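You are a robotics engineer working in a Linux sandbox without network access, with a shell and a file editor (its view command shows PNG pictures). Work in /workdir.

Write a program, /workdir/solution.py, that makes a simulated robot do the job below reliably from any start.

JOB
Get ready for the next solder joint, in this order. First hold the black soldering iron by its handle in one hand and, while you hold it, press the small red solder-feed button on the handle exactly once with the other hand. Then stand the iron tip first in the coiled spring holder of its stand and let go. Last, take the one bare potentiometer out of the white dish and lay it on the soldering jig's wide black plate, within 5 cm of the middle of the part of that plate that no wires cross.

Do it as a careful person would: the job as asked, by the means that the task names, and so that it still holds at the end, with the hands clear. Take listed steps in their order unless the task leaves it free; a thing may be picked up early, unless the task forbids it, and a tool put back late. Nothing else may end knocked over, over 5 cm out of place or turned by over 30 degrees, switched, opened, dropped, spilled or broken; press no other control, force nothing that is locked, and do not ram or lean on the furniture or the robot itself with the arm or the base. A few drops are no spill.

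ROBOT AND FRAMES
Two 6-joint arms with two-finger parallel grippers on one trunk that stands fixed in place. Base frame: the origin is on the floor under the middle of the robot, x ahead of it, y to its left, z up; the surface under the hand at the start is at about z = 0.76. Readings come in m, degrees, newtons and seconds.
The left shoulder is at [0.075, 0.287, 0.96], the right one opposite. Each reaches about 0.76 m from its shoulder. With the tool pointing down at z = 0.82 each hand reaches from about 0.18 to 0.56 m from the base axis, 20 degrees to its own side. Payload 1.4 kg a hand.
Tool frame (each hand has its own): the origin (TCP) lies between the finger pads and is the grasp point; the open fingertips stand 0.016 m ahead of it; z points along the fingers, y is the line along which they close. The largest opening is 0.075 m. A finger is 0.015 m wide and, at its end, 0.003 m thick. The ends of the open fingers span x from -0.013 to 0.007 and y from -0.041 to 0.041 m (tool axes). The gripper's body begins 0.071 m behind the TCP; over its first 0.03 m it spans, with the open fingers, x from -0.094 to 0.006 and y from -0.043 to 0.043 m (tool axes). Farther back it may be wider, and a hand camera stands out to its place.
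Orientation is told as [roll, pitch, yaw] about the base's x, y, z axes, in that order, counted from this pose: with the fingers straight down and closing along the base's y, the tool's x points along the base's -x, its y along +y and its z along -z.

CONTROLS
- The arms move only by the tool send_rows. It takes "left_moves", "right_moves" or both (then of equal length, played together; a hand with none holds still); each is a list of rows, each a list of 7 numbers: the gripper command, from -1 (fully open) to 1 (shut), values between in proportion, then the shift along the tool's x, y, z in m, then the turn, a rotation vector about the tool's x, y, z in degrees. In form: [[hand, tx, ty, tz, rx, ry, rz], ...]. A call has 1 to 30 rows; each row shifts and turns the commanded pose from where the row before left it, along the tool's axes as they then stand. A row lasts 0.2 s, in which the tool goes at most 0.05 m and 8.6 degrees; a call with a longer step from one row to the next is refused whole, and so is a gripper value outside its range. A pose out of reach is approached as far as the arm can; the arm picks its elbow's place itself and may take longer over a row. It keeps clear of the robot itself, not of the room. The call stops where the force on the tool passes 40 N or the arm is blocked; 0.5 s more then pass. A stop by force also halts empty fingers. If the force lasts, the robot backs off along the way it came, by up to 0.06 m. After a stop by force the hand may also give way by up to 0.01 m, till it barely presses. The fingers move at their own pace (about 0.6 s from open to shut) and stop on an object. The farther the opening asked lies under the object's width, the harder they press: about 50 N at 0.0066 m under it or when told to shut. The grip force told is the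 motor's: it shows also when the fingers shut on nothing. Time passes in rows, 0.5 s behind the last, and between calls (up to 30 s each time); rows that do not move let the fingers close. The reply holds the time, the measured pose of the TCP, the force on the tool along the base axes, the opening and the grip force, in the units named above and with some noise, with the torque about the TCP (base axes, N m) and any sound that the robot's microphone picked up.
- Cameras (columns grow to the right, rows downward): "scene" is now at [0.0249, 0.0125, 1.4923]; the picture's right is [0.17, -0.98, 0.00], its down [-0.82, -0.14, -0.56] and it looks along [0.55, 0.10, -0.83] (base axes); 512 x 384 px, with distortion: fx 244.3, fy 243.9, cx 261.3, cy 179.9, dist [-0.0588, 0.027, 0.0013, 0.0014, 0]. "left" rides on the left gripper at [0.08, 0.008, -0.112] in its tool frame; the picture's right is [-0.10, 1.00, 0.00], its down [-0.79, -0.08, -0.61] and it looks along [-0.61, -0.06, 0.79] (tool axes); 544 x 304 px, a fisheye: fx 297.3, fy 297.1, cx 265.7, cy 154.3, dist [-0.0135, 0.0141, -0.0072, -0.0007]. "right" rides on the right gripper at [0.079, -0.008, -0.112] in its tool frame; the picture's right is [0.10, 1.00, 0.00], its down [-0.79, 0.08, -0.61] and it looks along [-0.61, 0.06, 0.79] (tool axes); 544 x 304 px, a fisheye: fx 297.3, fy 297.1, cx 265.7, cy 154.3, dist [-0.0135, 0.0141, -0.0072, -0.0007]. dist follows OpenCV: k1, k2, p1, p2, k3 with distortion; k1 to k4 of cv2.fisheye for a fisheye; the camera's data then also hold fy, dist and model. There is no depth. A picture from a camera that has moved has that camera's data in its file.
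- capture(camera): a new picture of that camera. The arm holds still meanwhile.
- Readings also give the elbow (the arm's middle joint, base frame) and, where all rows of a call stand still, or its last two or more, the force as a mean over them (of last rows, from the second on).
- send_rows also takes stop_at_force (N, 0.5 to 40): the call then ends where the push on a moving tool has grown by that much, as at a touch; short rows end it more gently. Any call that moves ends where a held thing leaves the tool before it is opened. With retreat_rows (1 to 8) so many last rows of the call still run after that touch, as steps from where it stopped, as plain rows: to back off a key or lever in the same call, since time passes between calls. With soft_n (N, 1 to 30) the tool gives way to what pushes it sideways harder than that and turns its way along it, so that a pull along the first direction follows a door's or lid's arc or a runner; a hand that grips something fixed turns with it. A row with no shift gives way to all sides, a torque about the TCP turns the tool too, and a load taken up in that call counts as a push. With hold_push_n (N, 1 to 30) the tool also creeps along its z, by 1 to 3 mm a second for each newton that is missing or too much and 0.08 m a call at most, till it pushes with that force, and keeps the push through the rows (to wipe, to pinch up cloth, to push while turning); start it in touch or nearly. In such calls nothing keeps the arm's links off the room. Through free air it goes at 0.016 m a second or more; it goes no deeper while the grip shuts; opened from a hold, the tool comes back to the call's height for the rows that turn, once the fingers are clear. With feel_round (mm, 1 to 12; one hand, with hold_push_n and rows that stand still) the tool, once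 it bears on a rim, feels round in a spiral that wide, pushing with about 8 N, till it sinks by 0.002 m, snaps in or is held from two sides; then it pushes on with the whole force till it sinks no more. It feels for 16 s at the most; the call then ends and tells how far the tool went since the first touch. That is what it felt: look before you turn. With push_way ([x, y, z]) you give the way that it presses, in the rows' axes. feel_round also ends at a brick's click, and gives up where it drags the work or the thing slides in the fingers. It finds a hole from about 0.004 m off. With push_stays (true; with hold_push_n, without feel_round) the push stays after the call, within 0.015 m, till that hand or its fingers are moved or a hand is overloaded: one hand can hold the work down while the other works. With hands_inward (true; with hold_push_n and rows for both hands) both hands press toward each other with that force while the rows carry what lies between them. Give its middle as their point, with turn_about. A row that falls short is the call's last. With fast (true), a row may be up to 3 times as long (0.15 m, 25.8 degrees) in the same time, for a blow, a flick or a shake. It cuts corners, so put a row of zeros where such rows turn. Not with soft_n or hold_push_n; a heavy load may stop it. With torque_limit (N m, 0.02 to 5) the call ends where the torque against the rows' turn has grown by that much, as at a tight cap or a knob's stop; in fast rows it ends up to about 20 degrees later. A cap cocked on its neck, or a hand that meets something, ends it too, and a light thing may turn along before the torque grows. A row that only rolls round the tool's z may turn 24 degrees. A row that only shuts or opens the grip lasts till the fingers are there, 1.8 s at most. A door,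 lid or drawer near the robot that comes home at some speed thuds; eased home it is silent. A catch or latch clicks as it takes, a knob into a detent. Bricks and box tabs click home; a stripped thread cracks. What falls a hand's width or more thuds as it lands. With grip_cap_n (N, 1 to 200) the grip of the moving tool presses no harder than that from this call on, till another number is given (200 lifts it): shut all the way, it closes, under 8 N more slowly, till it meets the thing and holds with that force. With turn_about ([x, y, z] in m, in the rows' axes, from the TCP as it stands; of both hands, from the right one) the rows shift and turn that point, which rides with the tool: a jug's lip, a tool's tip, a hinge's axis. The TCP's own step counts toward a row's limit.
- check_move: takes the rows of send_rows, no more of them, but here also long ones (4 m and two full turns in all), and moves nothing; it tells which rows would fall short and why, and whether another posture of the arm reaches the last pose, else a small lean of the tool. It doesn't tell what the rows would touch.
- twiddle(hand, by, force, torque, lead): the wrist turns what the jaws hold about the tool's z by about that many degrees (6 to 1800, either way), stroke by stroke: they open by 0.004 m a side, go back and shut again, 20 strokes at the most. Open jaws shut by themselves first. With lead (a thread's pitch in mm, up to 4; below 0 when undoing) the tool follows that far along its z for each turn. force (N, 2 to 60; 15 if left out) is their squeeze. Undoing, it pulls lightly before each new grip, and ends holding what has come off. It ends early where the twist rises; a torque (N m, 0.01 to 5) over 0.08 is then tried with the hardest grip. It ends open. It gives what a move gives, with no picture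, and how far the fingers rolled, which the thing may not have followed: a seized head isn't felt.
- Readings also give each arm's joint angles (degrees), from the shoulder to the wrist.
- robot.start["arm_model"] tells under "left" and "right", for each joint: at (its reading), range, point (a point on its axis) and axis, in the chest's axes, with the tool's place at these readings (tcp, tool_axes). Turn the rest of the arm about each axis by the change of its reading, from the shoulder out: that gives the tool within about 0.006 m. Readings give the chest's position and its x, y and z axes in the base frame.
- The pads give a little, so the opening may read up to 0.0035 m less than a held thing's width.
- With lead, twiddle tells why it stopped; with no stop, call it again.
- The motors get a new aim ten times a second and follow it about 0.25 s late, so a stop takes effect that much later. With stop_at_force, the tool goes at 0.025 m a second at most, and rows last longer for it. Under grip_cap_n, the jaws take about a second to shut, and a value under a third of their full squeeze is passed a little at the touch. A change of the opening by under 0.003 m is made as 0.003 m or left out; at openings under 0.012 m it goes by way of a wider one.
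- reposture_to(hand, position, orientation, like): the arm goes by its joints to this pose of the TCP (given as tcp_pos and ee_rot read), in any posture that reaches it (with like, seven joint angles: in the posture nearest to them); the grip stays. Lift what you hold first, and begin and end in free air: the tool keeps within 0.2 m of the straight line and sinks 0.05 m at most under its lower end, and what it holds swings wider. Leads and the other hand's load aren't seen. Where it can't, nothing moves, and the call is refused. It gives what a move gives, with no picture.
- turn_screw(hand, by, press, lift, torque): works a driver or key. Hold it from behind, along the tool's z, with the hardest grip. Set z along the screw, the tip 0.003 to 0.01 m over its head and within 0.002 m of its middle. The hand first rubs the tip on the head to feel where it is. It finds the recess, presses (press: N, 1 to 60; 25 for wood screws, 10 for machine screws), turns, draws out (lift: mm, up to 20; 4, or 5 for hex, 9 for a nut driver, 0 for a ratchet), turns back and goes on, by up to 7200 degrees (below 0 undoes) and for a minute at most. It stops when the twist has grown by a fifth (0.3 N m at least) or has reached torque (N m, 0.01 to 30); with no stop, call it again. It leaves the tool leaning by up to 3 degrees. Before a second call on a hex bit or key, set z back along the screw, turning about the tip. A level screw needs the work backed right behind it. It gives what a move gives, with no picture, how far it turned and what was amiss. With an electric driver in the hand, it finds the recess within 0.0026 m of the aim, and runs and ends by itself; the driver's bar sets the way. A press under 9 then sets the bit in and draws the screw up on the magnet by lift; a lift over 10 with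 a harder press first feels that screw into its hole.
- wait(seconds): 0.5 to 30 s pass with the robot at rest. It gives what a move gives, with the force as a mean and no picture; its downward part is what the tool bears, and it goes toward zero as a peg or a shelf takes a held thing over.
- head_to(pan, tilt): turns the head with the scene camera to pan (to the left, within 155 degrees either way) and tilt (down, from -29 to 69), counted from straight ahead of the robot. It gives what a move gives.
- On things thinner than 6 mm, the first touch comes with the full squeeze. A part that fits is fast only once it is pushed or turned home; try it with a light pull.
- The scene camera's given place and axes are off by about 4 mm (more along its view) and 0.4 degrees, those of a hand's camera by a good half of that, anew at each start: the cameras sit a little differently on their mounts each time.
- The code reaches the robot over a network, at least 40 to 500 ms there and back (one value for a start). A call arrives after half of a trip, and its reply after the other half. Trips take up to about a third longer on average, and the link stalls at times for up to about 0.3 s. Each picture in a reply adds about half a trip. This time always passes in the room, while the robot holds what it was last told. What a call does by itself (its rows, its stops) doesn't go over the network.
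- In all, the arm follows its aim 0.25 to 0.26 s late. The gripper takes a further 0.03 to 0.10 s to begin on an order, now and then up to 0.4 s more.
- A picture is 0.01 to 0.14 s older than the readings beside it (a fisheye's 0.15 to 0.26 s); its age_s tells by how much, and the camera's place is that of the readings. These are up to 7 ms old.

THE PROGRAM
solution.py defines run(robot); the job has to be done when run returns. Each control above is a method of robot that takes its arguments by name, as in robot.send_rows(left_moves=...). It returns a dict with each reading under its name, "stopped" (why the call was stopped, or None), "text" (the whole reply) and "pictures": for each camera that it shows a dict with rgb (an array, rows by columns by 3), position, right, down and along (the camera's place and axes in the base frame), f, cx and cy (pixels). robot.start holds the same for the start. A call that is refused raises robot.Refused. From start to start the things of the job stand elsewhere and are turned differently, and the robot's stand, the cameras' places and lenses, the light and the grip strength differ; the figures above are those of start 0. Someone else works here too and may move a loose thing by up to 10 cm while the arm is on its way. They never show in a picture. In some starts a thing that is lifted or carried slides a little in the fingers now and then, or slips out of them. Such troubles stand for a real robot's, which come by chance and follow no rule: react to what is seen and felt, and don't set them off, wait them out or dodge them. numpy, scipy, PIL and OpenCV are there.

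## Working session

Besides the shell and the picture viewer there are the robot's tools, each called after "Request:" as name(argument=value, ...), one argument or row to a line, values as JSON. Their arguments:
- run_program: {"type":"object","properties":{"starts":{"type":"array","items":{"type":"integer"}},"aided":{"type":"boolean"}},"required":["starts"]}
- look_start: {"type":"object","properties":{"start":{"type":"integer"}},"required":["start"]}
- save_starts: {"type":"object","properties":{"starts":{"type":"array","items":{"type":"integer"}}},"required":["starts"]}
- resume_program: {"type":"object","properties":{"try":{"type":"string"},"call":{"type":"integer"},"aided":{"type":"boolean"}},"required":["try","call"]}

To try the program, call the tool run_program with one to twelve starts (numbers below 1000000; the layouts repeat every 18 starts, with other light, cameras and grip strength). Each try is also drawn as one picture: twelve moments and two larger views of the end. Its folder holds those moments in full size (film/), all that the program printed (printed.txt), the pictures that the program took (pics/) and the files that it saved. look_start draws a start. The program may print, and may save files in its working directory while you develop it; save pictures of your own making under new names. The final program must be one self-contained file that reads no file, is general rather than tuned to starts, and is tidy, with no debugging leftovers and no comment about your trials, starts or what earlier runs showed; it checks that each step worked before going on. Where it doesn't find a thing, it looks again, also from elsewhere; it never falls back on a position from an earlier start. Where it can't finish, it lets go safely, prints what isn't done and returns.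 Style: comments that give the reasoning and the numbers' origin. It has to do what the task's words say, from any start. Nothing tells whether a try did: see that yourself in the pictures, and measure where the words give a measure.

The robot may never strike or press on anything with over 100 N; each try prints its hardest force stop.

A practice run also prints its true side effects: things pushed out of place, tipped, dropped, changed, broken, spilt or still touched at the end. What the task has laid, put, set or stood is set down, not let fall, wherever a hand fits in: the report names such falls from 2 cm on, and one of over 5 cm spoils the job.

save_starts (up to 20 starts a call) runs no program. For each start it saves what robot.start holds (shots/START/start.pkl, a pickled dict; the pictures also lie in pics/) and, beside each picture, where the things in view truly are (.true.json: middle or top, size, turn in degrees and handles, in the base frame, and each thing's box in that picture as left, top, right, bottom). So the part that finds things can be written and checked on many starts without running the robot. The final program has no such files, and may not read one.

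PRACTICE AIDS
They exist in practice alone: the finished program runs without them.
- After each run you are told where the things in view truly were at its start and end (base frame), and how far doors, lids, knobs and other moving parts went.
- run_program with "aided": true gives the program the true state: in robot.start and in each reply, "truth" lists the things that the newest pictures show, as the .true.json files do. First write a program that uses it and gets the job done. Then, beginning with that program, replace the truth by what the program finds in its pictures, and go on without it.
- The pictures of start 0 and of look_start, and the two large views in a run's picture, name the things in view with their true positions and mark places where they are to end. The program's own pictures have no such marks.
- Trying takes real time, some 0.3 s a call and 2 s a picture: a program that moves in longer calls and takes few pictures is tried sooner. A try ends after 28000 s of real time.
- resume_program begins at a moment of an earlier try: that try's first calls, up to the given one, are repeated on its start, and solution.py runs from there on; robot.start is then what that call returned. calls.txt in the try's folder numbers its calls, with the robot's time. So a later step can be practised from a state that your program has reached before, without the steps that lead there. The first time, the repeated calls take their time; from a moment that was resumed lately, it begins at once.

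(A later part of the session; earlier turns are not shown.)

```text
truly, at the start (base frame, m): soldering iron middle [0.343, -0.269, 0.771], turned 112.0 degrees; solder feed button middle [0.347, -0.268, 0.782], slid to -0.0 (shut 0.0, open 0.002); spring holder top [0.564, -0.166, 0.777], turned -90.0 degrees; jig-held potentiometer middle [0.52, 0.236, 0.773], turned -90.0 degrees; black jig plate top [0.38, 0.045, 0.779], turned -95.0 degrees; jig-held potentiometer middle [0.345, -0.002, 0.772], turned -95.0 degrees; potentiometer shaft middle [0.344, -0.014, 0.77], turned to 150.0 degrees (shut 0.0, open 300.0); jig-held potentiometer middle [0.361, -0.004, 0.772], turned -95.0 degrees; potentiometer shaft middle [0.36, -0.016, 0.77], turned to 150.0 degrees (shut 0.0, open 300.0); lead plug middle [0.377, 0.106, 0.763], turned to -0.1 degrees (shut 0.0, open 100.0); jig-held potentiometer middle [0.376, -0.005, 0.772], turned -95.0 degrees; jig-held potentiometer middle [0.392, -0.006, 0.772], turned -95.0 degrees; jig-held potentiometer middle [0.407, -0.008, 0.772], turned -95.0 degrees; soldering jig middle [0.419, -0.004, 0.77], turned -95.0 degrees; short paper sheet middle [0.387, -0.208, 0.76], its own corners [[0.311, -0.126, 0.76], [0.297, -0.266, 0.761], [0.461, -0.284, 0.76], [0.479, -0.156, 0.76]], 100% lying open; wire lead middle [0.366, 0.205, 0.762], turned 95.0 degrees
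truly, at the end (base frame, m): soldering iron middle [0.579, -0.164, 0.887], turned -179.0 degrees; solder feed button middle [0.567, -0.161, 0.889], slid to -0.0 (shut 0.0, open 0.002); spring holder top [0.564, -0.166, 0.777], turned -90.0 degrees; black jig plate top [0.38, 0.045, 0.779], turned -95.0 degrees; potentiometer shaft middle [0.484, -0.026, 0.771], turned to 150.0 degrees (shut 0.0, open 300.0); potentiometer shaft middle [0.5, -0.028, 0.771], turned to 150.0 degrees (shut 0.0, open 300.0); potentiometer shaft middle [0.469, -0.025, 0.771], turned to 150.0 degrees (shut 0.0, open 300.0); wired potentiometer middle [0.485, -0.014, 0.772], turned -95.0 degrees; wired potentiometer middle [0.501, -0.015, 0.772], turned -95.0 degrees; wired potentiometer middle [0.47, -0.013, 0.772], turned -95.0 degrees; lead wire middle [0.485, 0.02, 0.78], turned to -0.8 degrees (shut 0.0, open 100.0); lead wire middle [0.501, 0.019, 0.78], turned to -0.1 degrees (shut 0.0, open 100.0); potentiometer shaft middle [0.453, -0.024, 0.771], turned to 150.0 degrees (shut 0.0, open 300.0); lead wire middle [0.469, 0.021, 0.78], turned to -0.7 degrees (shut 0.0, open 100.0); wired potentiometer middle [0.454, -0.011, 0.772], turned -95.0 degrees; lead wire middle [0.455, 0.022, 0.78], turned to -0.7 degrees (shut 0.0, open 100.0)
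truly, parts that move: solder feed button slides from 0 (shut) to 2 (open) mm: -0 at the start, -0 to 0.8 on the way, -0 at the end; potentiometer shaft turns from 0 (shut) to 300 (open) degrees: 150 at the start, 150 to 150 on the way, 150 at the end; potentiometer shaft turns from 0 (shut) to 300 (open) degrees: 150 at the start, 150 to 150 on the way, 150 at the end; lead plug turns from 0 (shut) to 100 (open) degrees: -0.1 at the start, -0.1 to -0 on the way, -0 at the end; lead plug turns from 0 (shut) to 100 (open) degrees: -0 at the start, -0 to -0 on the way, -0 at the end; lead plug turns from 0 (shut) to 100 (open) degrees: -0 at the start, -0 to -0 on the way, -0 at the end; lead wire turns from 0 (shut) to 100 (open) degrees: 0 at the start, 0 to 0 on the way, 0 at the end; lead plug turns from 0 (shut) to 100 (open) degrees: -0 at the start, -0 to -0 on the way, -0 at the end

start 43: the program ran to its end; ended at 186 s after 140 calls; force stops 0; side effects: none; picture: runs/033_start43/film.png
truly, at the start (base frame, m): soldering iron middle [0.418, -0.19, 0.771], turned 102.0 degrees; solder feed button middle [0.422, -0.188, 0.782], slid to -0.0 (shut 0.0, open 0.002); spring holder top [0.614, -0.116, 0.777], turned -90.0 degrees; jig-held potentiometer middle [0.57, 0.286, 0.773], turned -90.0 degrees; black jig plate top [0.43, 0.095, 0.779], turned -95.0 degrees; jig-held potentiometer middle [0.395, 0.048, 0.772], turned -95.0 degrees; potentiometer shaft middle [0.394, 0.036, 0.77], turned to 150.0 degrees (shut 0.0, open 300.0); jig-held potentiometer middle [0.411, 0.046, 0.772], turned -95.0 degrees; jig-held potentiometer middle [0.426, 0.045, 0.772], turned -95.0 degrees; lead plug middle [0.427, 0.156, 0.763], turned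 to -0.1 degrees (shut 0.0, open 100.0); jig-held potentiometer middle [0.442, 0.044, 0.772], turned -95.0 degrees; short paper sheet middle [0.437, -0.158, 0.76], its own corners [[0.361, -0.076, 0.76], [0.347, -0.216, 0.76], [0.511, -0.234, 0.76], [0.529, -0.106, 0.76]], 100% lying open; jig-held potentiometer middle [0.457, 0.042, 0.772], turned -95.0 degrees; soldering jig middle [0.469, 0.046, 0.77], turned -95.0 degrees; jig-held potentiometer middle [0.473, 0.041, 0.772], turned -95.0 degrees; wire lead middle [0.416, 0.255, 0.762], turned 95.0 degrees
truly, at the end (base frame, m): soldering iron middle [0.628, -0.11, 0.887], turned -158.0 degrees; solder feed button middle [0.615, -0.11, 0.889], slid to -0.0 (shut 0.0, open 0.002); spring holder top [0.614, -0.116, 0.777], turned -90.0 degrees; black jig plate top [0.43, 0.095, 0.779], turned -95.0 degrees; lead wire middle [0.519, 0.071, 0.78], turned to -0.7 degrees (shut 0.0, open 100.0); lead wire middle [0.535, 0.07, 0.78], turned to -0.7 degrees (shut 0.0, open 100.0); lead wire middle [0.505, 0.072, 0.78], turned to -0.7 degrees (shut 0.0, open 100.0); lead wire middle [0.551, 0.069, 0.78], turned to -0.0 degrees (shut 0.0, open 100.0); wired potentiometer middle [0.52, 0.038, 0.772], turned -95.0 degrees; wired potentiometer middle [0.535, 0.036, 0.772], turned -95.0 degrees; wired potentiometer middle [0.504, 0.039, 0.772], turned -95.0 degrees; lead wire middle [0.534, 0.104, 0.78], turned to 0.0 degrees (shut 0.0, open 100.0); potentiometer shaft middle [0.519, 0.025, 0.771], turned to 150.0 degrees (shut 0.0, open 300.0); lead wire middle [0.522, 0.106, 0.78], turned to 0.0 degrees (shut 0.0, open 100.0); potentiometer shaft middle [0.534, 0.024, 0.771], turned to 150.0 degrees (shut 0.0, open 300.0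); wired potentiometer middle [0.551, 0.035, 0.772], turned -95.0 degrees
truly, parts that move: solder feed button slides from 0 (shut) to 2 (open) mm: -0 at the start, -0 to 2 on the way, -0 at the end; potentiometer shaft turns from 0 (shut) to 300 (open) degrees: 150 at the start, 150 to 150 on the way, 150 at the end; lead plug turns from 0 (shut) to 100 (open) degrees: -0.1 at the start, -0.1 to -0.1 on the way, -0.1 at the end; lead plug turns from 0 (shut) to 100 (open) degrees: -0 at the start, -0 to -0 on the way, -0 at the end; lead plug turns from 0 (shut) to 100 (open) degrees: 0 at the start, 0 to 0 on the way, 0 at the end; lead plug turns from 0 (shut) to 100 (open) degrees: -0 at the start, -0 to -0 on the way, -0 at the end; lead plug turns from 0 (shut) to 100 (open) degrees: -0 at the start, -0 to -0 on the way, -0 at the end; lead wire turns from 0 (shut) to 100 (open) degrees: 0 at the start, 0 to 0 on the way, 0 at the end

start 5: the program ran to its end; ended at 157 s after 132 calls; force stops 0; side effects: none; picture: runs/033_start5/film.png
truly, at the start (base frame, m): soldering iron middle [0.443, -0.255, 0.771], turned 105.0 degrees; solder feed button middle [0.447, -0.254, 0.782], slid to -0.0 (shut 0.0, open 0.002); spring holder top [0.664, -0.166, 0.777], turned -90.0 degrees; jig-held potentiometer middle [0.62, 0.236, 0.773], turned -90.0 degrees; black jig plate top [0.48, 0.045, 0.779], turned -95.0 degrees; jig-held potentiometer middle [0.445, -0.002, 0.772], turned -95.0 degrees; short paper sheet middle [0.487, -0.208, 0.76], its own corners [[0.411, -0.126, 0.76], [0.397, -0.266, 0.761], [0.561, -0.284, 0.76], [0.579, -0.156, 0.76]], 100% lying open; lead plug middle [0.477, 0.106, 0.763], turned to -0.2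 degrees (shut 0.0, open 100.0); jig-held potentiometer middle [0.461, -0.004, 0.772], turned -95.0 degrees; jig-held potentiometer middle [0.476, -0.005, 0.772], turned -95.0 degrees; jig-held potentiometer middle [0.492, -0.006, 0.772], turned -95.0 degrees; jig-held potentiometer middle [0.508, -0.008, 0.772], turned -95.0 degrees; soldering jig middle [0.519, -0.004, 0.77], turned -95.0 degrees; lower paper sheet middle [0.528, -0.095, 0.76], its own corners [[0.426, 0.012, 0.76], [0.405, -0.178, 0.761], [0.63, -0.204, 0.76], [0.65, -0.011, 0.76]], 100% lying open; pen cap middle [0.557, -0.202, 0.763], turned 95.0 degrees; jig-held potentiometer middle [0.523, -0.009, 0.772], turned -95.0 degrees
truly, at the end (base frame, m): soldering iron middle [0.677, -0.158, 0.886], turned -149.0 degrees; solder feed button middle [0.665, -0.159, 0.889], slid to -0.0 (shut 0.0, open 0.002); spring holder top [0.664, -0.166, 0.777], turned -90.0 degrees; black jig plate top [0.48, 0.045, 0.779], turned -95.0 degrees; lead wire middle [0.555, 0.022, 0.78], turned to -0.7 degrees (shut 0.0, open 100.0); lead wire middle [0.569, 0.021, 0.78], turned to -0.8 degrees (shut 0.0, open 100.0); lead wire middle [0.555, 0.056, 0.78], turned to -0.0 degrees (shut 0.0, open 100.0); lead wire middle [0.585, 0.02, 0.78], turned to -0.8 degrees (shut 0.0, open 100.0); lead wire middle [0.572, 0.056, 0.78], turned to 0.0 degrees (shut 0.0, open 100.0); lead wire middle [0.585, 0.054, 0.78], turned to 0.0 degrees (shut 0.0, open 100.0); lead wire middle [0.601, 0.019, 0.78], turned to -0.1 degrees (shut 0.0, open 100.0); lead wire middle [0.552, 0.079, 0.78], turned to -0.0 degrees (shut 0.0, open 100.0); jig-held potentiometer middle [0.539, -0.011, 0.772], turned -95.0 degrees; jig-held potentiometer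 middle [0.523, -0.009, 0.772], turned -95.0 degrees; lead wire middle [0.6, 0.055, 0.781], turned to -0.0 degrees (shut 0.0, open 100.0); wired potentiometer middle [0.554, -0.011, 0.772], turned -95.0 degrees
truly, parts that move: solder feed button slides from 0 (shut) to 2 (open) mm: -0 at the start, -0 to 2 on the way, -0 at the end; lead plug turns from 0 (shut) to 100 (open) degrees: -0.2 at the start, -0.2 to -0.2 on the way, -0.2 at the end; lead plug turns from 0 (shut) to 100 (open) degrees: -0 at the start, -0 to -0 on the way, -0 at the end; lead plug turns from 0 (shut) to 100 (open) degrees: -0 at the start, -0 to -0 on the way, -0 at the end; lead plug turns from 0 (shut) to 100 (open) degrees: -0 at the start, -0 to -0 on the way, -0 at the end; lead wire turns from 0 (shut) to 100 (open) degrees: 0 at the start, 0 to 0 on the way, 0 at the end; lead plug turns from 0 (shut) to 100 (open) degrees: -0 at the start, -0 to -0 on the way, -0 at the end; lead wire turns from 0 (shut) to 100 (open) degrees: -0 at the start, -0 to -0 on the way, -0 at the end

start 44: the program ran to its end; ended at 189 s after 133 calls; force stops 0; side effects: none; picture: runs/033_start44/film.png
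truly, at the start (base frame, m): soldering iron middle [0.365, -0.299, 0.771], turned 96.0 degrees; solder feed button middle [0.369, -0.298, 0.782], slid to -0.0 (shut 0.0, open 0.002); spring holder top [0.564, -0.216, 0.777], turned -90.0 degrees; jig-held potentiometer middle [0.52, 0.186, 0.773], turned -90.0 degrees; black jig plate top [0.38, -0.005, 0.779], turned -95.0 degrees; short paper sheet middle [0.387, -0.258, 0.76], its own corners [[0.311, -0.176, 0.76], [0.297, -0.316, 0.76], [0.461, -0.334, 0.76], [0.479, -0.206, 0.76]], 100% lying open; pen cap middle [0.457, -0.252, 0.763], turned 94.0 degrees; packing tape roll middle [0.513, -0.324, 0.797], turned -90.0 degrees; jig-held potentiometer middle [0.345, -0.052, 0.772], turned -95.0 degrees; potentiometer shaft middle [0.344, -0.065, 0.77], turned to 150.0 degrees (shut 0.0, open 300.0); jig-held potentiometer middle [0.361, -0.054, 0.772], turned -95.0 degrees; lead plug middle [0.377, 0.056, 0.763], turned to -0.2 degrees (shut 0.0, open 100.0); potentiometer shaft middle [0.36, -0.066, 0.77], turned to 150.0 degrees (shut 0.0, open 300.0); jig-held potentiometer middle [0.376, -0.055, 0.772], turned -95.0 degrees; potentiometer shaft middle [0.375, -0.067, 0.77], turned to 150.0 degrees (shut 0.0, open 300.0); jig-held potentiometer middle [0.392, -0.056, 0.772], turned -95.0 degrees
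truly, at the end (base frame, m): soldering iron middle [0.579, -0.212, 0.887], turned -168.0 degrees; solder feed button middle [0.567, -0.21, 0.889], slid to -0.0 (shut 0.0, open 0.002); spring holder top [0.564, -0.216, 0.777], turned -90.0 degrees; black jig plate top [0.38, -0.005, 0.779], turned -95.0 degrees; lead wire middle [0.455, -0.028, 0.78], turned to -0.7 degrees (shut 0.0, open 100.0); lead wire middle [0.469, -0.029, 0.78], turned to -0.7 degrees (shut 0.0, open 100.0); lead wire middle [0.485, -0.03, 0.78], turned to -0.7 degrees (shut 0.0, open 100.0); lead wire middle [0.501, -0.031, 0.78], turned to -0.1 degrees (shut 0.0, open 100.0); wired potentiometer middle [0.454, -0.061, 0.772], turned -95.0 degrees; wired potentiometer middle [0.47, -0.062, 0.772], turned -95.0 degrees; jig-held potentiometer middle [0.439, -0.06, 0.772], turned -95.0 degrees; potentiometer shaft middle [0.453, -0.073, 0.771], turned to 150.0 degrees (shut 0.0, open 300.0); potentiometer shaft middle [0.469, -0.075, 0.771], turned to 150.0 degrees (shut 0.0, open 300.0); potentiometer shaft middle [0.437, -0.073, 0.77], turned to 150.0 degrees (shut 0.0, open 300.0); wired potentiometer middle [0.485, -0.064, 0.772], turned -95.0 degrees; jig-held potentiometer middle [0.423, -0.059, 0.772], turned -95.0 degrees
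truly, parts that move: solder feed button slides from 0 (shut) to 2 (open) mm: -0 at the start, -0 to 2 on the way, -0 at the end; potentiometer shaft turns from 0 (shut) to 300 (open) degrees: 150 at the start, 150 to 150 on the way, 150 at the end; lead plug turns from 0 (shut) to 100 (open) degrees: -0.2 at the start, -0.2 to -0.2 on the way, -0.2 at the end; potentiometer shaft turns from 0 (shut) to 300 (open) degrees: 150 at the start, 150 to 150 on the way, 150 at the end; potentiometer shaft turns from 0 (shut) to 300 (open) degrees: 150 at the start, 150 to 150 on the way, 150 at the end; lead plug turns from 0 (shut) to 100 (open) degrees: -0 at the start, -0 to -0 on the way, -0 at the end; lead plug turns from 0 (shut) to 100 (open) degrees: -0 at the start, -0 to -0 on the way, -0 at the end; lead plug turns from 0 (shut) to 100 (open) degrees: -0 at the start, -0 to -0 on the way, -0 at the end

start 41: the program ran to its end; ended at 165 s after 138 calls; force stops 0; side effects: none; picture: runs/033_start41/film.png
truly, at the start (base frame, m): soldering iron middle [0.443, -0.255, 0.771], turned 105.0 degrees; spring holder top [0.664, -0.166, 0.777], turned -90.0 degrees; jig-held potentiometer middle [0.62, 0.236, 0.773], turned -90.0 degrees; black jig plate top [0.48, 0.045, 0.779], turned -95.0 degrees; jig-held potentiometer middle [0.445, -0.002, 0.772], turned -95.0 degrees; jig-held potentiometer middle [0.461, -0.004, 0.772], turned -95.0 degrees; jig-held potentiometer middle [0.476, -0.005, 0.772], turned -95.0 degrees; jig-held potentiometer middle [0.492, -0.006, 0.772], turned -95.0 degrees; jig-held potentiometer middle [0.508, -0.008, 0.772], turned -95.0 degrees; soldering jig middle [0.519, -0.004, 0.77], turned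 -95.0 degrees; jig-held potentiometer middle [0.523, -0.009, 0.772], turned -95.0 degrees; jig-held potentiometer middle [0.539, -0.01, 0.772], turned -95.0 degrees; lead plug middle [0.557, 0.113, 0.777], turned to 0.0 degrees (shut 0.0, open 100.0); lead wire middle [0.555, 0.022, 0.78], turned to -0.7 degrees (shut 0.0, open 100.0); iron cable middle [0.529, -0.608, 0.764]; solder feed tube middle [0.517, -0.641, 0.764]
truly, at the end (base frame, m): soldering iron middle [0.671, -0.167, 0.888], turned -165.0 degrees; solder feed button middle [0.659, -0.166, 0.89], slid to -0.0 (shut 0.0, open 0.002); spring holder top [0.655, -0.173, 0.778], turned -87.0 degrees; black jig plate top [0.481, 0.045, 0.779], turned -95.0 degrees; lead wire middle [0.555, 0.022, 0.78], turned to -0.8 degrees (shut 0.0, open 100.0); lead wire middle [0.569, 0.021, 0.78], turned to -0.8 degrees (shut 0.0, open 100.0); lead wire middle [0.555, 0.056, 0.78], turned to -0.0 degrees (shut 0.0, open 100.0); lead wire middle [0.585, 0.019, 0.78], turned to -0.9 degrees (shut 0.0, open 100.0); lead wire middle [0.573, 0.056, 0.78], turned to 0.0 degrees (shut 0.0, open 100.0); lead wire middle [0.585, 0.054, 0.78], turned to 0.0 degrees (shut 0.0, open 100.0); lead wire middle [0.552, 0.079, 0.78], turned to -0.0 degrees (shut 0.0, open 100.0); lead wire middle [0.601, 0.019, 0.78], turned to -0.2 degrees (shut 0.0, open 100.0); jig-held potentiometer middle [0.539, -0.011, 0.772], turned -95.0 degrees; jig-held potentiometer middle [0.523, -0.009, 0.772], turned -95.0 degrees; wired potentiometer middle [0.554, -0.011, 0.772], turned -95.0 degrees; jig-held potentiometer middle [0.508, -0.008, 0.772], turned -95.0 degrees
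truly, parts that move: lead plug turns from 0 (shut) to 100 (open) degrees: 0 at the start, 0 to 0 on the way, 0 at the end; lead wire turns from 0 (shut) to 100 (open) degrees: -0.7 at the start, -0.7 to -0.7 on the way, -0.7 at the end; lead plug turns from 0 (shut) to 100 (open) degrees: -0 at the start, -0 to -0 on the way, -0 at the end; lead plug turns from 0 (shut) to 100 (open) degrees: -0 at the start, -0 to -0 on the way, -0 at the end; lead plug turns from 0 (shut) to 100 (open) degrees: -0 at the start, -0 to -0 on the way, -0 at the end; lead plug turns from 0 (shut) to 100 (open) degrees: -0 at the start, -0 to -0 on the way, -0 at the end; lead plug turns from 0 (shut) to 100 (open) degrees: 0 at the start, 0 to 0 on the way, 0 at the end; lead plug turns from 0 (shut) to 100 (open) degrees: -0 at the start, -0 to -0 on the way, -0 at the end

start 22: the program ran to its end; ended at 304 s after 250 calls; force stops 0; side effects: none; picture: runs/033_start22/film.png
truly, at the start (base frame, m): soldering iron middle [0.421, -0.235, 0.771], turned 110.0 degrees; solder feed button middle [0.424, -0.233, 0.782], slid to -0.0 (shut 0.0, open 0.002); spring holder top [0.614, -0.166, 0.777], turned -90.0 degrees; jig-held potentiometer middle [0.57, 0.236, 0.773], turned -90.0 degrees; black jig plate top [0.43, 0.045, 0.779], turned -95.0 degrees; jig-held potentiometer middle [0.395, -0.002, 0.772], turned -95.0 degrees; jig-held potentiometer middle [0.411, -0.004, 0.772], turned -95.0 degrees; short paper sheet middle [0.437, -0.208, 0.76], its own corners [[0.361, -0.126, 0.76], [0.347, -0.266, 0.76], [0.511, -0.284, 0.76], [0.529, -0.156, 0.76]], 100% lying open; lead plug middle [0.427, 0.106, 0.763], turned to -0.1 degrees (shut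 0.0, open 100.0); jig-held potentiometer middle [0.426, -0.005, 0.772], turned -95.0 degrees; jig-held potentiometer middle [0.442, -0.006, 0.772], turned -95.0 degrees; jig-held potentiometer middle [0.457, -0.008, 0.772], turned -95.0 degrees; soldering jig middle [0.469, -0.004, 0.77], turned -95.0 degrees; jig-held potentiometer middle [0.473, -0.009, 0.772], turned -95.0 degrees; pen cap middle [0.507, -0.202, 0.763], turned 95.0 degrees; lead wire middle [0.505, 0.022, 0.78], turned to -0.7 degrees (shut 0.0, open 100.0)
truly, at the end (base frame, m): soldering iron middle [0.628, -0.166, 0.887], turned -179.0 degrees; solder feed button middle [0.616, -0.163, 0.889], slid to -0.0 (shut 0.0, open 0.002); spring holder top [0.612, -0.168, 0.777], turned -88.0 degrees; black jig plate top [0.43, 0.045, 0.779], turned -95.0 degrees; lead wire middle [0.505, 0.022, 0.78], turned to -0.7 degrees (shut 0.0, open 100.0); lead wire middle [0.519, 0.021, 0.78], turned to -0.7 degrees (shut 0.0, open 100.0); lead wire middle [0.504, 0.056, 0.78], turned to -0.0 degrees (shut 0.0, open 100.0); lead wire middle [0.535, 0.02, 0.78], turned to -0.7 degrees (shut 0.0, open 100.0); lead wire middle [0.522, 0.056, 0.78], turned to 0.0 degrees (shut 0.0, open 100.0); lead wire middle [0.534, 0.054, 0.78], turned to 0.0 degrees (shut 0.0, open 100.0); lead wire middle [0.551, 0.019, 0.78], turned to -0.0 degrees (shut 0.0, open 100.0); lead wire middle [0.502, 0.079, 0.78], turned to -0.0 degrees (shut 0.0, open 100.0); lead wire middle [0.55, 0.055, 0.781], turned to -0.0 degrees (shut 0.0, open 100.0); lead wire middle [0.525, 0.08, 0.78], turned to -0.0 degrees (shut 0.0, open 100.0); lead wire middle [0.536, 0.078, 0.781], turned to -0.3 degrees (shut 0.0, open 100.0); jig-held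 potentiometer middle [0.489, -0.01, 0.772], turned -95.0 degrees
truly, parts that move: solder feed button slides from 0 (shut) to 2 (open) mm: -0 at the start, -0 to 2 on the way, -0 at the end; lead plug turns from 0 (shut) to 100 (open) degrees: -0.1 at the start, -0.1 to -0 on the way, -0 at the end; lead wire turns from 0 (shut) to 100 (open) degrees: -0.7 at the start, -0.7 to -0.7 on the way, -0.7 at the end; lead plug turns from 0 (shut) to 100 (open) degrees: -0 at the start, -0 to -0 on the way, -0 at the end; lead plug turns from 0 (shut) to 100 (open) degrees: -0 at the start, -0 to -0 on the way, -0 at the end; lead plug turns from 0 (shut) to 100 (open) degrees: -0 at the start, -0 to -0 on the way, -0 at the end; lead plug turns from 0 (shut) to 100 (open) degrees: -0 at the start, -0 to -0 on the way, -0 at the end; lead wire turns from 0 (shut) to 100 (open) degrees: -0 at the start, -0 to -0 on the way, -0 at the end

start 32: the program ran to its end; ended at 168 s after 140 calls; force stops 0; side effects: none; picture: runs/033_start32/film.png
truly, at the start (base frame, m): soldering iron middle [0.4, -0.199, 0.771], turned 109.0 degrees; solder feed button middle [0.403, -0.197, 0.782], slid to -0.0 (shut 0.0, open 0.002); spring holder top [0.614, -0.116, 0.777], turned -90.0 degrees; jig-held potentiometer middle [0.57, 0.286, 0.773], turned -90.0 degrees; black jig plate top [0.43, 0.095, 0.779], turned -95.0 degrees; jig-held potentiometer middle [0.395, 0.048, 0.772], turned -95.0 degrees; potentiometer shaft middle [0.394, 0.036, 0.77], turned to 150.0 degrees (shut 0.0, open 300.0); jig-held potentiometer middle [0.411, 0.046, 0.772], turned -95.0 degrees; lead plug middle [0.427, 0.156, 0.763], turned to -0.1 degrees (shut 0.0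, open 100.0); jig-held potentiometer middle [0.426, 0.045, 0.772], turned -95.0 degrees; short paper sheet middle [0.437, -0.158, 0.76], its own corners [[0.361, -0.076, 0.76], [0.347, -0.216, 0.76], [0.511, -0.234, 0.76], [0.529, -0.106, 0.76]], 100% lying open; jig-held potentiometer middle [0.442, 0.044, 0.772], turned -95.0 degrees; wire lead middle [0.416, 0.255, 0.762], turned 95.0 degrees; jig-held potentiometer middle [0.457, 0.042, 0.772], turned -95.0 degrees; soldering jig middle [0.469, 0.046, 0.77], turned -95.0 degrees; jig-held potentiometer middle [0.473, 0.041, 0.772], turned -95.0 degrees
truly, at the end (base frame, m): soldering iron middle [0.63, -0.115, 0.887], turned -173.0 degrees; solder feed button middle [0.618, -0.112, 0.889], slid to -0.0 (shut 0.0, open 0.002); spring holder top [0.615, -0.118, 0.777], turned -90.0 degrees; black jig plate top [0.43, 0.095, 0.779], turned -95.0 degrees; lead wire middle [0.535, 0.07, 0.78], turned to -0.7 degrees (shut 0.0, open 100.0); lead wire middle [0.519, 0.071, 0.78], turned to -0.7 degrees (shut 0.0, open 100.0); lead wire middle [0.551, 0.069, 0.78], turned to -0.1 degrees (shut 0.0, open 100.0); lead wire middle [0.505, 0.072, 0.78], turned to -0.7 degrees (shut 0.0, open 100.0); wired potentiometer middle [0.535, 0.036, 0.772], turned -95.0 degrees; wired potentiometer middle [0.52, 0.038, 0.772], turned -95.0 degrees; potentiometer shaft middle [0.534, 0.024, 0.771], turned to 150.0 degrees (shut 0.0, open 300.0); potentiometer shaft middle [0.519, 0.025, 0.771], turned to 150.0 degrees (shut 0.0, open 300.0); wired potentiometer middle [0.551, 0.035, 0.772], turned -95.0 degrees; wired potentiometer middle [0.504, 0.039, 0.772], turned -95.0 degrees; potentiometer shaft middle [0.55, 0.022, 0.771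], turned to 150.0 degrees (shut 0.0, open 300.0); potentiometer shaft middle [0.503, 0.027, 0.771], turned to 150.0 degrees (shut 0.0, open 300.0)
truly, parts that move: solder feed button slides from 0 (shut) to 2 (open) mm: -0 at the start, -0 to 2 on the way, -0 at the end; potentiometer shaft turns from 0 (shut) to 300 (open) degrees: 150 at the start, 150 to 150 on the way, 150 at the end; lead plug turns from 0 (shut) to 100 (open) degrees: -0.1 at the start, -0.1 to -0.1 on the way, -0.1 at the end; lead plug turns from 0 (shut) to 100 (open) degrees: -0 at the start, -0 to -0 on the way, -0 at the end; lead plug turns from 0 (shut) to 100 (open) degrees: -0 at the start, -0 to -0 on the way, -0 at the end; lead wire turns from 0 (shut) to 100 (open) degrees: 0 at the start, 0 to 0 on the way, 0 at the end; lead plug turns from 0 (shut) to 100 (open) degrees: -0 at the start, -0 to -0 on the way, -0 at the end; lead wire turns from 0 (shut) to 100 (open) degrees: -0 at the start, -0 to -0 on the way, -0 at the end

start 37: the program ran to its end; ended at 191 s after 151 calls; force stops 0; side effects: none; picture: runs/033_start37/film.png
truly, at the start (base frame, m): soldering iron middle [0.269, -0.314, 0.771], turned 102.0 degrees; solder feed button middle [0.273, -0.312, 0.782], slid to -0.0 (shut 0.0, open 0.002); spring holder top [0.464, -0.216, 0.777], turned -90.0 degrees; jig-held potentiometer middle [0.42, 0.186, 0.773], turned -90.0 degrees; black jig plate top [0.28, -0.005, 0.779], turned -95.0 degrees; jig-held potentiometer middle [0.261, -0.054, 0.772], turned -95.0 degrees; jig-held potentiometer middle [0.276, -0.055, 0.772], turned -95.0 degrees; jig-held potentiometer middle [0.245, -0.052, 0.772], turned -95.0 degrees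; jig-held potentiometer middle [0.292, -0.056, 0.772], turned -95.0 degrees; potentiometer shaft middle [0.26, -0.066, 0.77], turned to 150.0 degrees (shut 0.0, open 300.0); potentiometer shaft middle [0.275, -0.067, 0.77], turned to 150.0 degrees (shut 0.0, open 300.0); jig-held potentiometer middle [0.307, -0.058, 0.772], turned -95.0 degrees; potentiometer shaft middle [0.244, -0.064, 0.77], turned to 150.0 degrees (shut 0.0, open 300.0); potentiometer shaft middle [0.291, -0.069, 0.77], turned to 150.0 degrees (shut 0.0, open 300.0); soldering jig middle [0.319, -0.054, 0.77], turned -95.0 degrees; lead wire middle [0.355, -0.028, 0.78], turned to -0.7 degrees (shut 0.0, open 100.0)
truly, at the end (base frame, m): soldering iron middle [0.479, -0.211, 0.887], turned -162.0 degrees; solder feed button middle [0.467, -0.209, 0.889], slid to -0.0 (shut 0.0, open 0.002); spring holder top [0.464, -0.216, 0.777], turned -90.0 degrees; black jig plate top [0.28, -0.005, 0.779], turned -95.0 degrees; potentiometer shaft middle [0.4, -0.077, 0.771], turned to 150.0 degrees (shut 0.0, open 300.0); tip sponge middle [0.436, -0.167, 0.769]; wired potentiometer middle [0.401, -0.065, 0.772], turned -95.0 degrees; potentiometer shaft middle [0.384, -0.076, 0.771], turned to 150.0 degrees (shut 0.0, open 300.0); wired potentiometer middle [0.385, -0.064, 0.772], turned -95.0 degrees; rubber band middle [0.443, -0.077, 0.762]; lead wire middle [0.401, -0.031, 0.78], turned to -0.1 degrees (shut 0.0, open 100.0); rubber band middle [0.449, -0.081, 0.761]; potentiometer shaft middle [0.369, -0.075, 0.771], turned to 150.0 degrees (shut 0.0, open 300.0); lead wire middle [0.385, -0.03, 0.78], turned to -0.7 degrees (shut 0.0, open 100.0); wired potentiometer middle [0.37, -0.062,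 0.772], turned -95.0 degrees; iron stand middle [0.463, -0.195, 0.804], turned -132.0 degrees
truly, parts that move: solder feed button slides from 0 (shut) to 2 (open) mm: -0 at the start, -0 to 2 on the way, -0 at the end; potentiometer shaft turns from 0 (shut) to 300 (open) degrees: 150 at the start, 150 to 150 on the way, 150 at the end; potentiometer shaft turns from 0 (shut) to 300 (open) degrees: 150 at the start, 150 to 150 on the way, 150 at the end; potentiometer shaft turns from 0 (shut) to 300 (open) degrees: 150 at the start, 150 to 150 on the way, 150 at the end; potentiometer shaft turns from 0 (shut) to 300 (open) degrees: 150 at the start, 150 to 150 on the way, 150 at the end; lead wire turns from 0 (shut) to 100 (open) degrees: -0.7 at the start, -0.7 to -0 on the way, -0.1 at the end; lead plug turns from 0 (shut) to 100 (open) degrees: -0 at the start, -0 to -0 on the way, -0 at the end; lead plug turns from 0 (shut) to 100 (open) degrees: -0 at the start, -0 to -0 on the way, -0 at the end

start 50: the program ran to its end; ended at 177 s after 140 calls; force stops 0; side effects: none; picture: runs/033_start50/film.png
truly, at the start (base frame, m): soldering iron middle [0.4, -0.199, 0.771], turned 109.0 degrees; solder feed button middle [0.403, -0.197, 0.782], slid to -0.0 (shut 0.0, open 0.002); spring holder top [0.614, -0.116, 0.777], turned -90.0 degrees; jig-held potentiometer middle [0.57, 0.286, 0.773], turned -90.0 degrees; black jig plate top [0.43, 0.095, 0.779], turned -95.0 degrees; short paper sheet middle [0.437, -0.158, 0.76], its own corners [[0.361, -0.076, 0.76], [0.347, -0.216, 0.76], [0.511, -0.234, 0.76], [0.529, -0.106, 0.76]], 100% lying open; jig-held potentiometer middle [0.395, 0.048, 0.772], turned -95.0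 degrees; jig-held potentiometer middle [0.411, 0.046, 0.772], turned -95.0 degrees; jig-held potentiometer middle [0.426, 0.045, 0.772], turned -95.0 degrees; lead plug middle [0.427, 0.156, 0.763], turned to -0.1 degrees (shut 0.0, open 100.0); jig-held potentiometer middle [0.442, 0.044, 0.772], turned -95.0 degrees; jig-held potentiometer middle [0.457, 0.042, 0.772], turned -95.0 degrees; lower paper sheet middle [0.478, -0.045, 0.76], its own corners [[0.376, 0.062, 0.76], [0.355, -0.128, 0.761], [0.58, -0.154, 0.76], [0.6, 0.039, 0.76]], 100% lying open; soldering jig middle [0.469, 0.046, 0.77], turned -95.0 degrees; wire lead middle [0.416, 0.255, 0.762], turned 95.0 degrees; pen cap middle [0.507, -0.152, 0.763], turned 95.0 degrees
truly, at the end (base frame, m): soldering iron middle [0.627, -0.11, 0.887], turned -167.0 degrees; solder feed button middle [0.615, -0.112, 0.889], slid to -0.0 (shut 0.0, open 0.002); spring holder top [0.614, -0.116, 0.777], turned -90.0 degrees; black jig plate top [0.43, 0.095, 0.779], turned -95.0 degrees; lead wire middle [0.519, 0.071, 0.78], turned to -0.7 degrees (shut 0.0, open 100.0); lead wire middle [0.505, 0.072, 0.78], turned to -0.7 degrees (shut 0.0, open 100.0); lead wire middle [0.535, 0.07, 0.78], turned to -0.7 degrees (shut 0.0, open 100.0); lead wire middle [0.551, 0.069, 0.78], turned to -0.0 degrees (shut 0.0, open 100.0); wired potentiometer middle [0.52, 0.038, 0.772], turned -95.0 degrees; wired potentiometer middle [0.504, 0.039, 0.772], turned -95.0 degrees; wired potentiometer middle [0.535, 0.036, 0.772], turned -95.0 degrees; potentiometer shaft middle [0.519, 0.025, 0.771], turned to 150.0 degrees (shut 0.0, open 300.0); potentiometer shaft middle [0.503, 0.027, 0.771], turned to 150.0 degrees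 (shut 0.0, open 300.0); potentiometer shaft middle [0.534, 0.024, 0.771], turned to 150.0 degrees (shut 0.0, open 300.0); jig-held potentiometer middle [0.489, 0.04, 0.772], turned -95.0 degrees; wired potentiometer middle [0.551, 0.035, 0.772], turned -95.0 degrees
truly, parts that move: solder feed button slides from 0 (shut) to 2 (open) mm: -0 at the start, -0 to 2 on the way, -0 at the end; lead plug turns from 0 (shut) to 100 (open) degrees: -0.1 at the start, -0.1 to -0.1 on the way, -0.1 at the end; lead plug turns from 0 (shut) to 100 (open) degrees: -0 at the start, -0 to -0 on the way, -0 at the end; lead plug turns from 0 (shut) to 100 (open) degrees: -0 at the start, -0 to -0 on the way, -0 at the end; lead wire turns from 0 (shut) to 100 (open) degrees: 0 at the start, 0 to 0 on the way, 0 at the end; lead plug turns from 0 (shut) to 100 (open) degrees: -0 at the start, -0 to -0 on the way, -0 at the end; lead plug turns from 0 (shut) to 100 (open) degrees: 0 at the start, 0 to 0 on the way, 0 at the end; lead wire turns from 0 (shut) to 100 (open) degrees: -0 at the start, -0 to -0 on the way, -0 at the end
```

```bash
cd /workdir && ./v 33 'stroke|While|Not done|left the tool' | sed 's/While pressing the iron.s button and standing it in its coil/W/' | cut -c1-150
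```

```text
== /workdir/runs/033_start22
[c47 p14 t46.9] W: the left hand doesn't see the button.
[c65 p20 t72.9] W: the left hand doesn't see the button.
[c83 p26 t98.7] W: the left hand doesn't see the button.
[c107 p36 t127.5] W: the left hand doesn't see the button.
[c125 p42 t153.3] W: the left hand doesn't see the button.
[c173 p64 t199.2] stroke [0. 0.] clicks 0 1 0 [0.002, 0.002] right [ 1.  -4.  -2.1] left [ 2.4 -1.7 -5.5] 45 after 21
[c179 p65 t208.1] stroke [-2.4 -2.2] clicks 0 1 0 [0.002] right [ 0.2 -3.7 -1.6] left [-2.6 -0.9 -5.9] 47 after 15
[c185 p66 t217.1] stroke [-3.6 -2.2] clicks 0 2 0 [] right [ 0.  -2.  -0.9] left [ 1.7 -2.  -3. ] 39 after 22
[c191 p67 t226.4] stroke [ 0.5 -2.1] clicks 0 1 0 [0.002] right [ 1.4 -3.5 -1.5] left [ 1.1 -2.  -5.4] 47 after 18
[c197 p68 t235.5] stroke [2.1 2.9] clicks 0 4 0 [] right [ 0.2 -2.1 -0.8] left [ 2.5 -1.9 -3.8] 39 after 24
[c203 p69 t244.5] stroke [2.3 4.7] clicks 0 1 0 [0.002] right [ 0.4 -3.8 -1.6] left [ 0.4  0.4 -5.8] 47 after 20
[c208 p70 t252.4] stroke [-2.1  0.6] clicks 0 1 0 [0.002] right [ 0.8 -3.1 -1.3] left [ 0.5 -0.6 -4.5] 45 after 22
== /workdir/runs/033_start25
[c31 p7 t41.6]   * stopped in row 1 (right hand): the held thing left the tool; the commanded pose is now the measured one []
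[c31 p7 t41.6] W: the right hand was stopped: stopped in row 1 (right hand): the held thing left the tool; the commanded pose is now the measured one.
[c64 p14 t86.7]   * stopped in row 4 (right hand): the held thing left the tool; the commanded pose is now the measured one ['heard: thud']
[c64 p14 t86.7] W: the right hand was stopped: stopped in row 4 (right hand): the held thing left the tool; the commanded pose is now the measured one
[c93 p21 t127.0]   * stopped in row 4 (right hand): the held thing left the tool; the commanded pose is now the measured one []
[c93 p21 t127.0] W: the right hand was stopped: stopped in row 4 (right hand): the held thing left the tool; the commanded pose is now the measured on
[c156 p42 t214.3] stroke [0. 0.] clicks 0 1 0 [0.002, 0.002] right [ 1.1 -4.3 -1.7] left [ 1.1 -4.8 -3.1] 47 after 18
[c161 p43 t223.9] stroke [ 1.6 -0.5] clicks 0 1 0 [0.002] right [ 1.1 -3.6 -1.1] left [ 2.5 -2.8 -3.1] 47 after 23
[c167 p44 t235.1] stroke [-0.2  2.7] clicks 0 1 0 [0.0019] right [ 0.8 -2.2 -0.6] left [ 1.1 -3.2 -0.9] 39 after 22
[c173 p45 t246.4] stroke [-3.3  2. ] clicks 0 1 0 [0.002] right [ 0.2 -2.  -0.8] left [-2.3 -2.5 -2.5] 47 after 18
[c178 p46 t256.1] stroke [-3.5 -0.4] clicks 0 1 0 [0.002] right [ 0.7 -2.3 -2. ] left [-0.8 -2.1 -3.5] 44 after 18
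[c184 p47 t267.1] stroke [0.2 3.5] clicks 0 1 0 [0.0019] right [ 1.8 -2.1 -0.6] left [ 1.4 -2.8 -1.7] 42 after 24
[c190 p48 t278.2] stroke [ 1.  -2.1] clicks 0 1 0 [0.002] right [ 0.4 -2.7 -0.9] left [ 0.2  0.5 -2.1] 42 after 22
== /workdir/runs/033_start32
[c62 p21 t60.3] stroke [0. 0.] clicks 0 1 0 [0.002, 0.002] right [ 0.8 -3.3 -1.5] left [ 1.9 -3.3 -3.5] 44 after 20
[c68 p22 t69.0] stroke [-0.4  1.2] clicks 0 1 0 [0.002] right [ 0.1 -3.8 -1.5] left [ 0.8 -2.  -3.4] 49 after 19
[c74 p23 t78.2] stroke [-1.7  2.9] clicks 0 2 0 [0.002] right [ 0.6 -3.4 -1.3] left [ 1.4 -4.9 -2.9] 41 after 22
[c79 p24 t86.2] stroke [ 3.2 -2.4] clicks 0 1 0 [0.002] right [ 0.6 -2.8 -1.1] left [ 0.5 -1.3 -3.1] 46 after 22
[c85 p25 t95.0] stroke [-3.6 -2.8] clicks 0 1 0 [0.002] right [ 0.4 -3.9 -1.7] left [-0.3 -2.5 -3.8] 46 after 20
[c91 p26 t104.2] stroke [-3.6  1.9] clicks 0 2 0 [0.002] right [ 0.5 -2.3 -1. ] left [ 0.8 -0.9 -1.9] 40 after 23
[c97 p27 t113.3] stroke [-1.8  3.2] clicks 0 2 0 [0.002] right [ 0.2 -2.8 -1.1] left [ 1.4 -4.2 -3.4] 45 after 21
== /workdir/runs/033_start37
[c61 p21 t68.4] stroke [0. 0.] clicks 0 1 0 [0.002, 0.002] right [ 0.5 -2.7 -1.1] left [ 0.5 -1.9 -5.7] 45 after 20
[c67 p22 t77.9] stroke [-1.9 -0.3] clicks 0 1 0 [0.002] right [-0.2 -1.7 -0.6] left [ 1.6 -1.3 -4.7] 48 after 24
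[c73 p23 t87.3] stroke [1.6 1.8] clicks 0 1 0 [0.002] right [ 0.6 -3.3 -1. ] left [ 0.4 -2.7 -5.8] 46 after 20
[c79 p24 t96.9] stroke [-0.7 -1.3] clicks 0 1 0 [0.002] right [-0.7 -1.5 -0.7] left [ 1.4  0.2 -5. ] 45 after 20
[c85 p25 t106.7] stroke [1.4 4.8] clicks 0 1 0 [0.002] right [ 0.6 -4.  -1.6] left [ 1.9 -1.9 -6.1] 47 after 18
[c91 p26 t116.2] stroke [-1.7  4.1] clicks 0 1 0 [0.002] right [ 0.9 -2.5 -0.7] left [-0.3 -3.1 -4.7] 48 after 20
[c97 p27 t122.1] stroke [-2.9 -2.8] clicks 0 0 0 [-0.0] right [0.  0.  0.1] left [ 3.2 -1.3 19.9] 46 after 22
== /workdir/runs/033_start39
[c56 p18 t53.3] stroke [0. 0.] clicks 0 0 0 [0.0004, 0.0004] right [ 1.6 -3.7 -1.4] left [-0.3 -3.5 -4.7] 44 after 20
[c62 p19 t61.9] stroke [1.3 4.9] clicks 0 0 0 [-0.0] right [ 1.  -1.6 -0.4] left [-1.1 -3.  -3.3] 49 after 22
[c68 p20 t67.2] stroke [-3.3  4.8] clicks 0 0 0 [-0.0] right [ 0.1 -0.1  0. ] left [ 1.9  2.8 21.6] 48 after 40
[c73 p21 t75.1] stroke [3.3 4.2] clicks 0 0 0 [0.0005] right [ 1.4 -3.8 -1.5] left [ 1.1 -3.4 -5.1] 46 after 23
[c79 p22 t81.4] stroke [-2.4 -0.2] clicks 0 0 0 [-0.0] right [0.1 0.  0.1] left [ 7.7 -1.7  7.9] 53 after 8
[c85 p23 t89.7] stroke [-3.6 -0. ] clicks 0 1 0 [0.0008] right [ 0.6 -3.6 -2.2] left [ 5.   0.2 -5.1] 33 after 11
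[c91 p24 t98.0] stroke [-2.3  2.3] clicks 0 0 0 [-0.0] right [ 1.4 -2.  -0.4] left [ 4.8 -1.3 -2.6] 41 after 15
== /workdir/runs/033_start41
[c53 p17 t54.3] stroke [0. 0.] clicks 0 1 0 [0.002, 0.002] right [ 0.1 -2.8 -0.8] left [ 1.6 -2.9 -5. ] 46 after 23
[c59 p18 t63.5] stroke [ 2.4 -0.5] clicks 0 1 0 [0.002] right [ 1.5 -1.8 -0.5] left [ 1.   1.2 -4.3] 39 after 18
[c64 p19 t71.4] stroke [-2.4 -0.6] clicks 0 1 0 [0.002] right [ 1.1 -1.6 -0.6] left [ 1.1 -1.  -3.8] 47 after 24
[c70 p20 t80.0] stroke [-2.4  2.4] clicks 0 2 0 [0.002] right [ 0.9 -2.1 -0.9] left [ 1.3 -2.5 -4.2] 47 after 20
[c76 p21 t88.8] stroke [-1.8  1.3] clicks 0 1 0 [0.002] right [ 0.8 -2.1 -1.1] left [-0.5 -1.2 -5.5] 46 after 18
[c82 p22 t98.4] stroke [-0.1 -1.3] clicks 0 1 0 [0.0018] right [ 0.1 -0.7 -0.3] left [ 1.1  0.  -2.7] 46 after 32
[c88 p23 t107.7] stroke [ 2.6 -1.5] clicks 0 2 0 [0.002] right [ 0.9 -2.6 -1. ] left [ 1.3 -3.2 -5.1] 46 after 17
== /workdir/runs/033_start43
[c53 p17 t61.6] stroke [0. 0.] clicks 2 0 0 [0.002, 0.002] right [ 2.4 -8.6 -5.9] left [ -0.6 -11.3  18.5] 54 after 25
[c59 p18 t71.5] stroke [0.3 0.6] clicks 0 0 0 [0.002] right [ 3.1 -8.7 -4.2] left [ 0.4 -7.6 18.6] 53 after 25
[c65 p19 t81.0] stroke [-1.9  0.2] clicks 0 0 0 [0.002] right [ 2.7 -8.5 -5.8] left [ 2.3 -7.3 15.7] 52 after 23
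[c71 p20 t90.7] stroke [-0.2 -2.2] clicks 0 0 0 [0.002] right [ 3.7 -7.5 -3.2] left [ 1.6 -6.6 17. ] 51 after 24
[c77 p21 t100.5] stroke [-2.7  1.8] clicks 0 0 0 [-0.0] right [  2.3 -11.9  -7.3] left [ 1.7 -6.4 30.4] 49 after 66
[c83 p22 t111.2] stroke [-1.3 -2.7] clicks 1 0 1 [0.002] right [ 2.2 -8.9 -6. ] left [ 1.8 -7.  18.6] 54 after 25
[c89 p23 t121.0] stroke [-2.5  3.3] clicks 3 0 0 [0.002] right [ 4.1 -9.  -3.1] left [ 3.  -7.  19.2] 52 after 26
== /workdir/runs/033_start44
[c61 p21 t71.5] stroke [0. 0.] clicks 0 1 0 [0.002, 0.002] right [ 0.  -2.4 -1.1] left [ 0.7 -1.7 -4.5] 44 after 23
[c66 p22 t80.2] stroke [-1.2  3.1] clicks 0 1 0 [0.002] right [ 0.5 -3.2 -1.5] left [ 0.5 -1.7 -4.9] 46 after 20
[c72 p23 t90.2] stroke [-0.8 -2.3] clicks 0 2 0 [0.002] right [ 1.2 -2.2 -0.5] left [ 0.1  0.9 -3.7] 37 after 21
[c78 p24 t100.1] stroke [-0.9  2.9] clicks 0 1 0 [0.002] right [ 1.  -3.4 -1.2] left [-0.  -2.8 -4.9] 47 after 22
[c84 p25 t110.0] stroke [3.8 4.9] clicks 0 1 0 [0.0019] right [ 0.5 -2.3 -1.2] left [ 0.4 -1.2 -4.4] 38 after 20
[c90 p26 t120.2] stroke [ 0.4 -2.3] clicks 0 1 0 [0.0019] right [ 0.3 -1.7 -1.3] left [-1.7 -0.2 -4.2] 42 after 21
[c96 p27 t130.8] stroke [2.9 4.2] clicks 0 1 0 [0.002] right [ 1.5 -3.6 -1.7] left [ 1.1 -2.1 -5.8] 44 after 14
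== /workdir/runs/033_start47
[c30 p7 t37.4]   * stopped in row 4 (right hand): the held thing left the tool; the commanded pose is now the measured one []
[c30 p7 t37.4] W: the right hand was stopped: stopped in row 4 (right hand): the held thing left the tool; the commanded pose is now the measured one.
[c85 p24 t108.8] stroke [0. 0.] clicks 0 1 0 [0.002, 0.002] right [ 0.6 -5.3 -2.1] left [-0.9 -3.  -4.3] 45 after 20
[c91 p25 t116.7] stroke [0.9 1.1] clicks 0 0 0 [-0.0] right [0.  0.  0.1] left [-0.6 -0.2 10.7] 49 after 41
[c97 p26 t127.5] stroke [1.4 1.9] clicks 0 1 0 [0.002] right [ 0.1 -3.2 -1.6] left [ 0.8 -3.1 -2.7] 51 after 30
[c103 p27 t137.2] stroke [0.4 3.2] clicks 0 1 0 [0.002] right [ 0.1 -3.1 -1.2] left [ 2.  -4.1 -2.6] 59 after 0
[c109 p28 t147.4] stroke [-2.8  1.1] clicks 0 0 0 [0.002] right [-0.2 -2.7 -1. ] left [ 5.6 -4.9 -3.2] 25 after 1
[c115 p29 t157.6] stroke [-1.1 -0.8] clicks 0 0 0 [0.002] right [ 0.1 -2.9 -0.9] left [ 7.2 -8.3 -3.3] 25 after 1
[c121 p30 t167.8] stroke [ 3.1 -2.8] clicks 0 0 0 [0.002] right [ 0.3 -3.  -1.8] left [ 8.1 -9.8 -4.3] 26 after 0
== /workdir/runs/033_start5
[c53 p17 t53.0] stroke [0. 0.] clicks 0 1 0 [0.002, 0.002] right [ 0.7 -3.5 -1.4] left [ 2.  -2.1 -4.1] 44 after 22
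[c59 p18 t62.0] stroke [ 3.  -1.9] clicks 0 1 0 [0.002] right [ 0.8 -1.3 -0.6] left [ 0.3 -0.6 -2.8] 39 after 22
[c65 p19 t70.6] stroke [-0.5 -0.9] clicks 0 2 0 [0.002] right [ 0.4 -1.8 -0.9] left [ 1.9 -2.3 -3.6] 45 after 21
[c71 p20 t79.2] stroke [-3.6 -0.5] clicks 0 1 0 [0.0017] right [ 0.1 -0.6 -0.2] left [-0.6  0.8 -1.2] 34 after 17
[c77 p21 t88.1] stroke [3.2 3.2] clicks 0 1 0 [0.002] right [ 0.7 -2.1 -0.5] left [ 1.4 -1.  -2.9] 48 after 25
[c83 p22 t96.7] stroke [-1.3 -0.2] clicks 0 2 0 [0.002] right [ 0.3 -2.1 -2.1] left [ 0.2 -2.7 -4. ] 46 after 20
[c89 p23 t105.2] stroke [2.4 4.4] clicks 0 1 0 [0.002] right [ 0.5 -2.3 -2.1] left [ 0.4 -2.1 -4.4] 45 after 20
== /workdir/runs/033_start50
[c62 p22 t64.8] stroke [0. 0.] clicks 0 1 0 [0.002, 0.002] right [ 1.  -4.5 -2. ] left [ 1.2 -3.8 -3.2] 45 after 19
[c67 p23 t72.9] stroke [-0.6  3.8] clicks 0 1 0 [0.002] right [ 1.  -3.9 -1.8] left [ 1.3 -1.2 -3.4] 47 after 23
[c73 p24 t82.1] stroke [-0.4  3.3] clicks 0 1 0 [0.002] right [ 1.1 -3.1 -1.2] left [ 1.  -2.3 -2.7] 45 after 21
[c79 p25 t91.8] stroke [0.4 2.7] clicks 0 1 0 [0.002] right [ 0.1 -2.5 -1.1] left [-0.2 -1.3 -1.2] 46 after 28
[c85 p26 t101.2] stroke [ 3.9 -0.7] clicks 0 1 0 [0.002] right [ 1.  -3.8 -3.1] left [ 0.5 -2.  -4.8] 47 after 16
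[c91 p27 t110.2] stroke [3.8 1.9] clicks 0 1 0 [0.002] right [ 0.9 -3.7 -2.7] left [ 0.2 -3.2 -4. ] 44 after 21
[c97 p28 t119.6] stroke [-2.3  0.4] clicks 0 1 0 [0.002] right [ 0.  -2.7 -1.5] left [-0.3 -2.  -2.8] 47 after 21
== /workdir/runs/033_start52
[c63 p22 t66.3] stroke [0. 0.] clicks 0 1 0 [0.002, 0.002] right [ 0.5 -3.1 -1.5] left [ 1.6 -4.5 -4.4] 45 after 22
[c69 p23 t75.8] stroke [ 2.8 -0.2] clicks 0 1 0 [0.002] right [ 0.6 -1.9 -0.7] left [ 0.  -1.1 -2.7] 42 after 25
[c75 p24 t85.5] stroke [-1.7 -1.1] clicks 0 1 0 [0.002] right [ 1.2 -2.4 -0.9] left [ 0.9 -2.6 -3.7] 45 after 19
[c81 p25 t94.5] stroke [-1.9  0. ] clicks 0 1 0 [0.002] right [ 0.9 -4.  -1.4] left [ 1.6 -4.4 -4.1] 49 after 23
[c87 p26 t103.7] stroke [1.6 4. ] clicks 0 1 0 [0.002] right [ 1.  -2.4 -0.6] left [ 1.5 -1.4 -3.7] 45 after 18
[c93 p27 t113.8] stroke [ 2.7 -1.7] clicks 0 1 0 [0.002] right [ 1.  -1.3 -0.4] left [-0.1 -1.8 -2.2] 47 after 31
[c99 p28 t123.4] stroke [-2.8  4.6] clicks 0 1 0 [0.002] right [ 0.5 -2.9 -2.4] left [ 0.6 -4.  -4.7] 48 after 20
```

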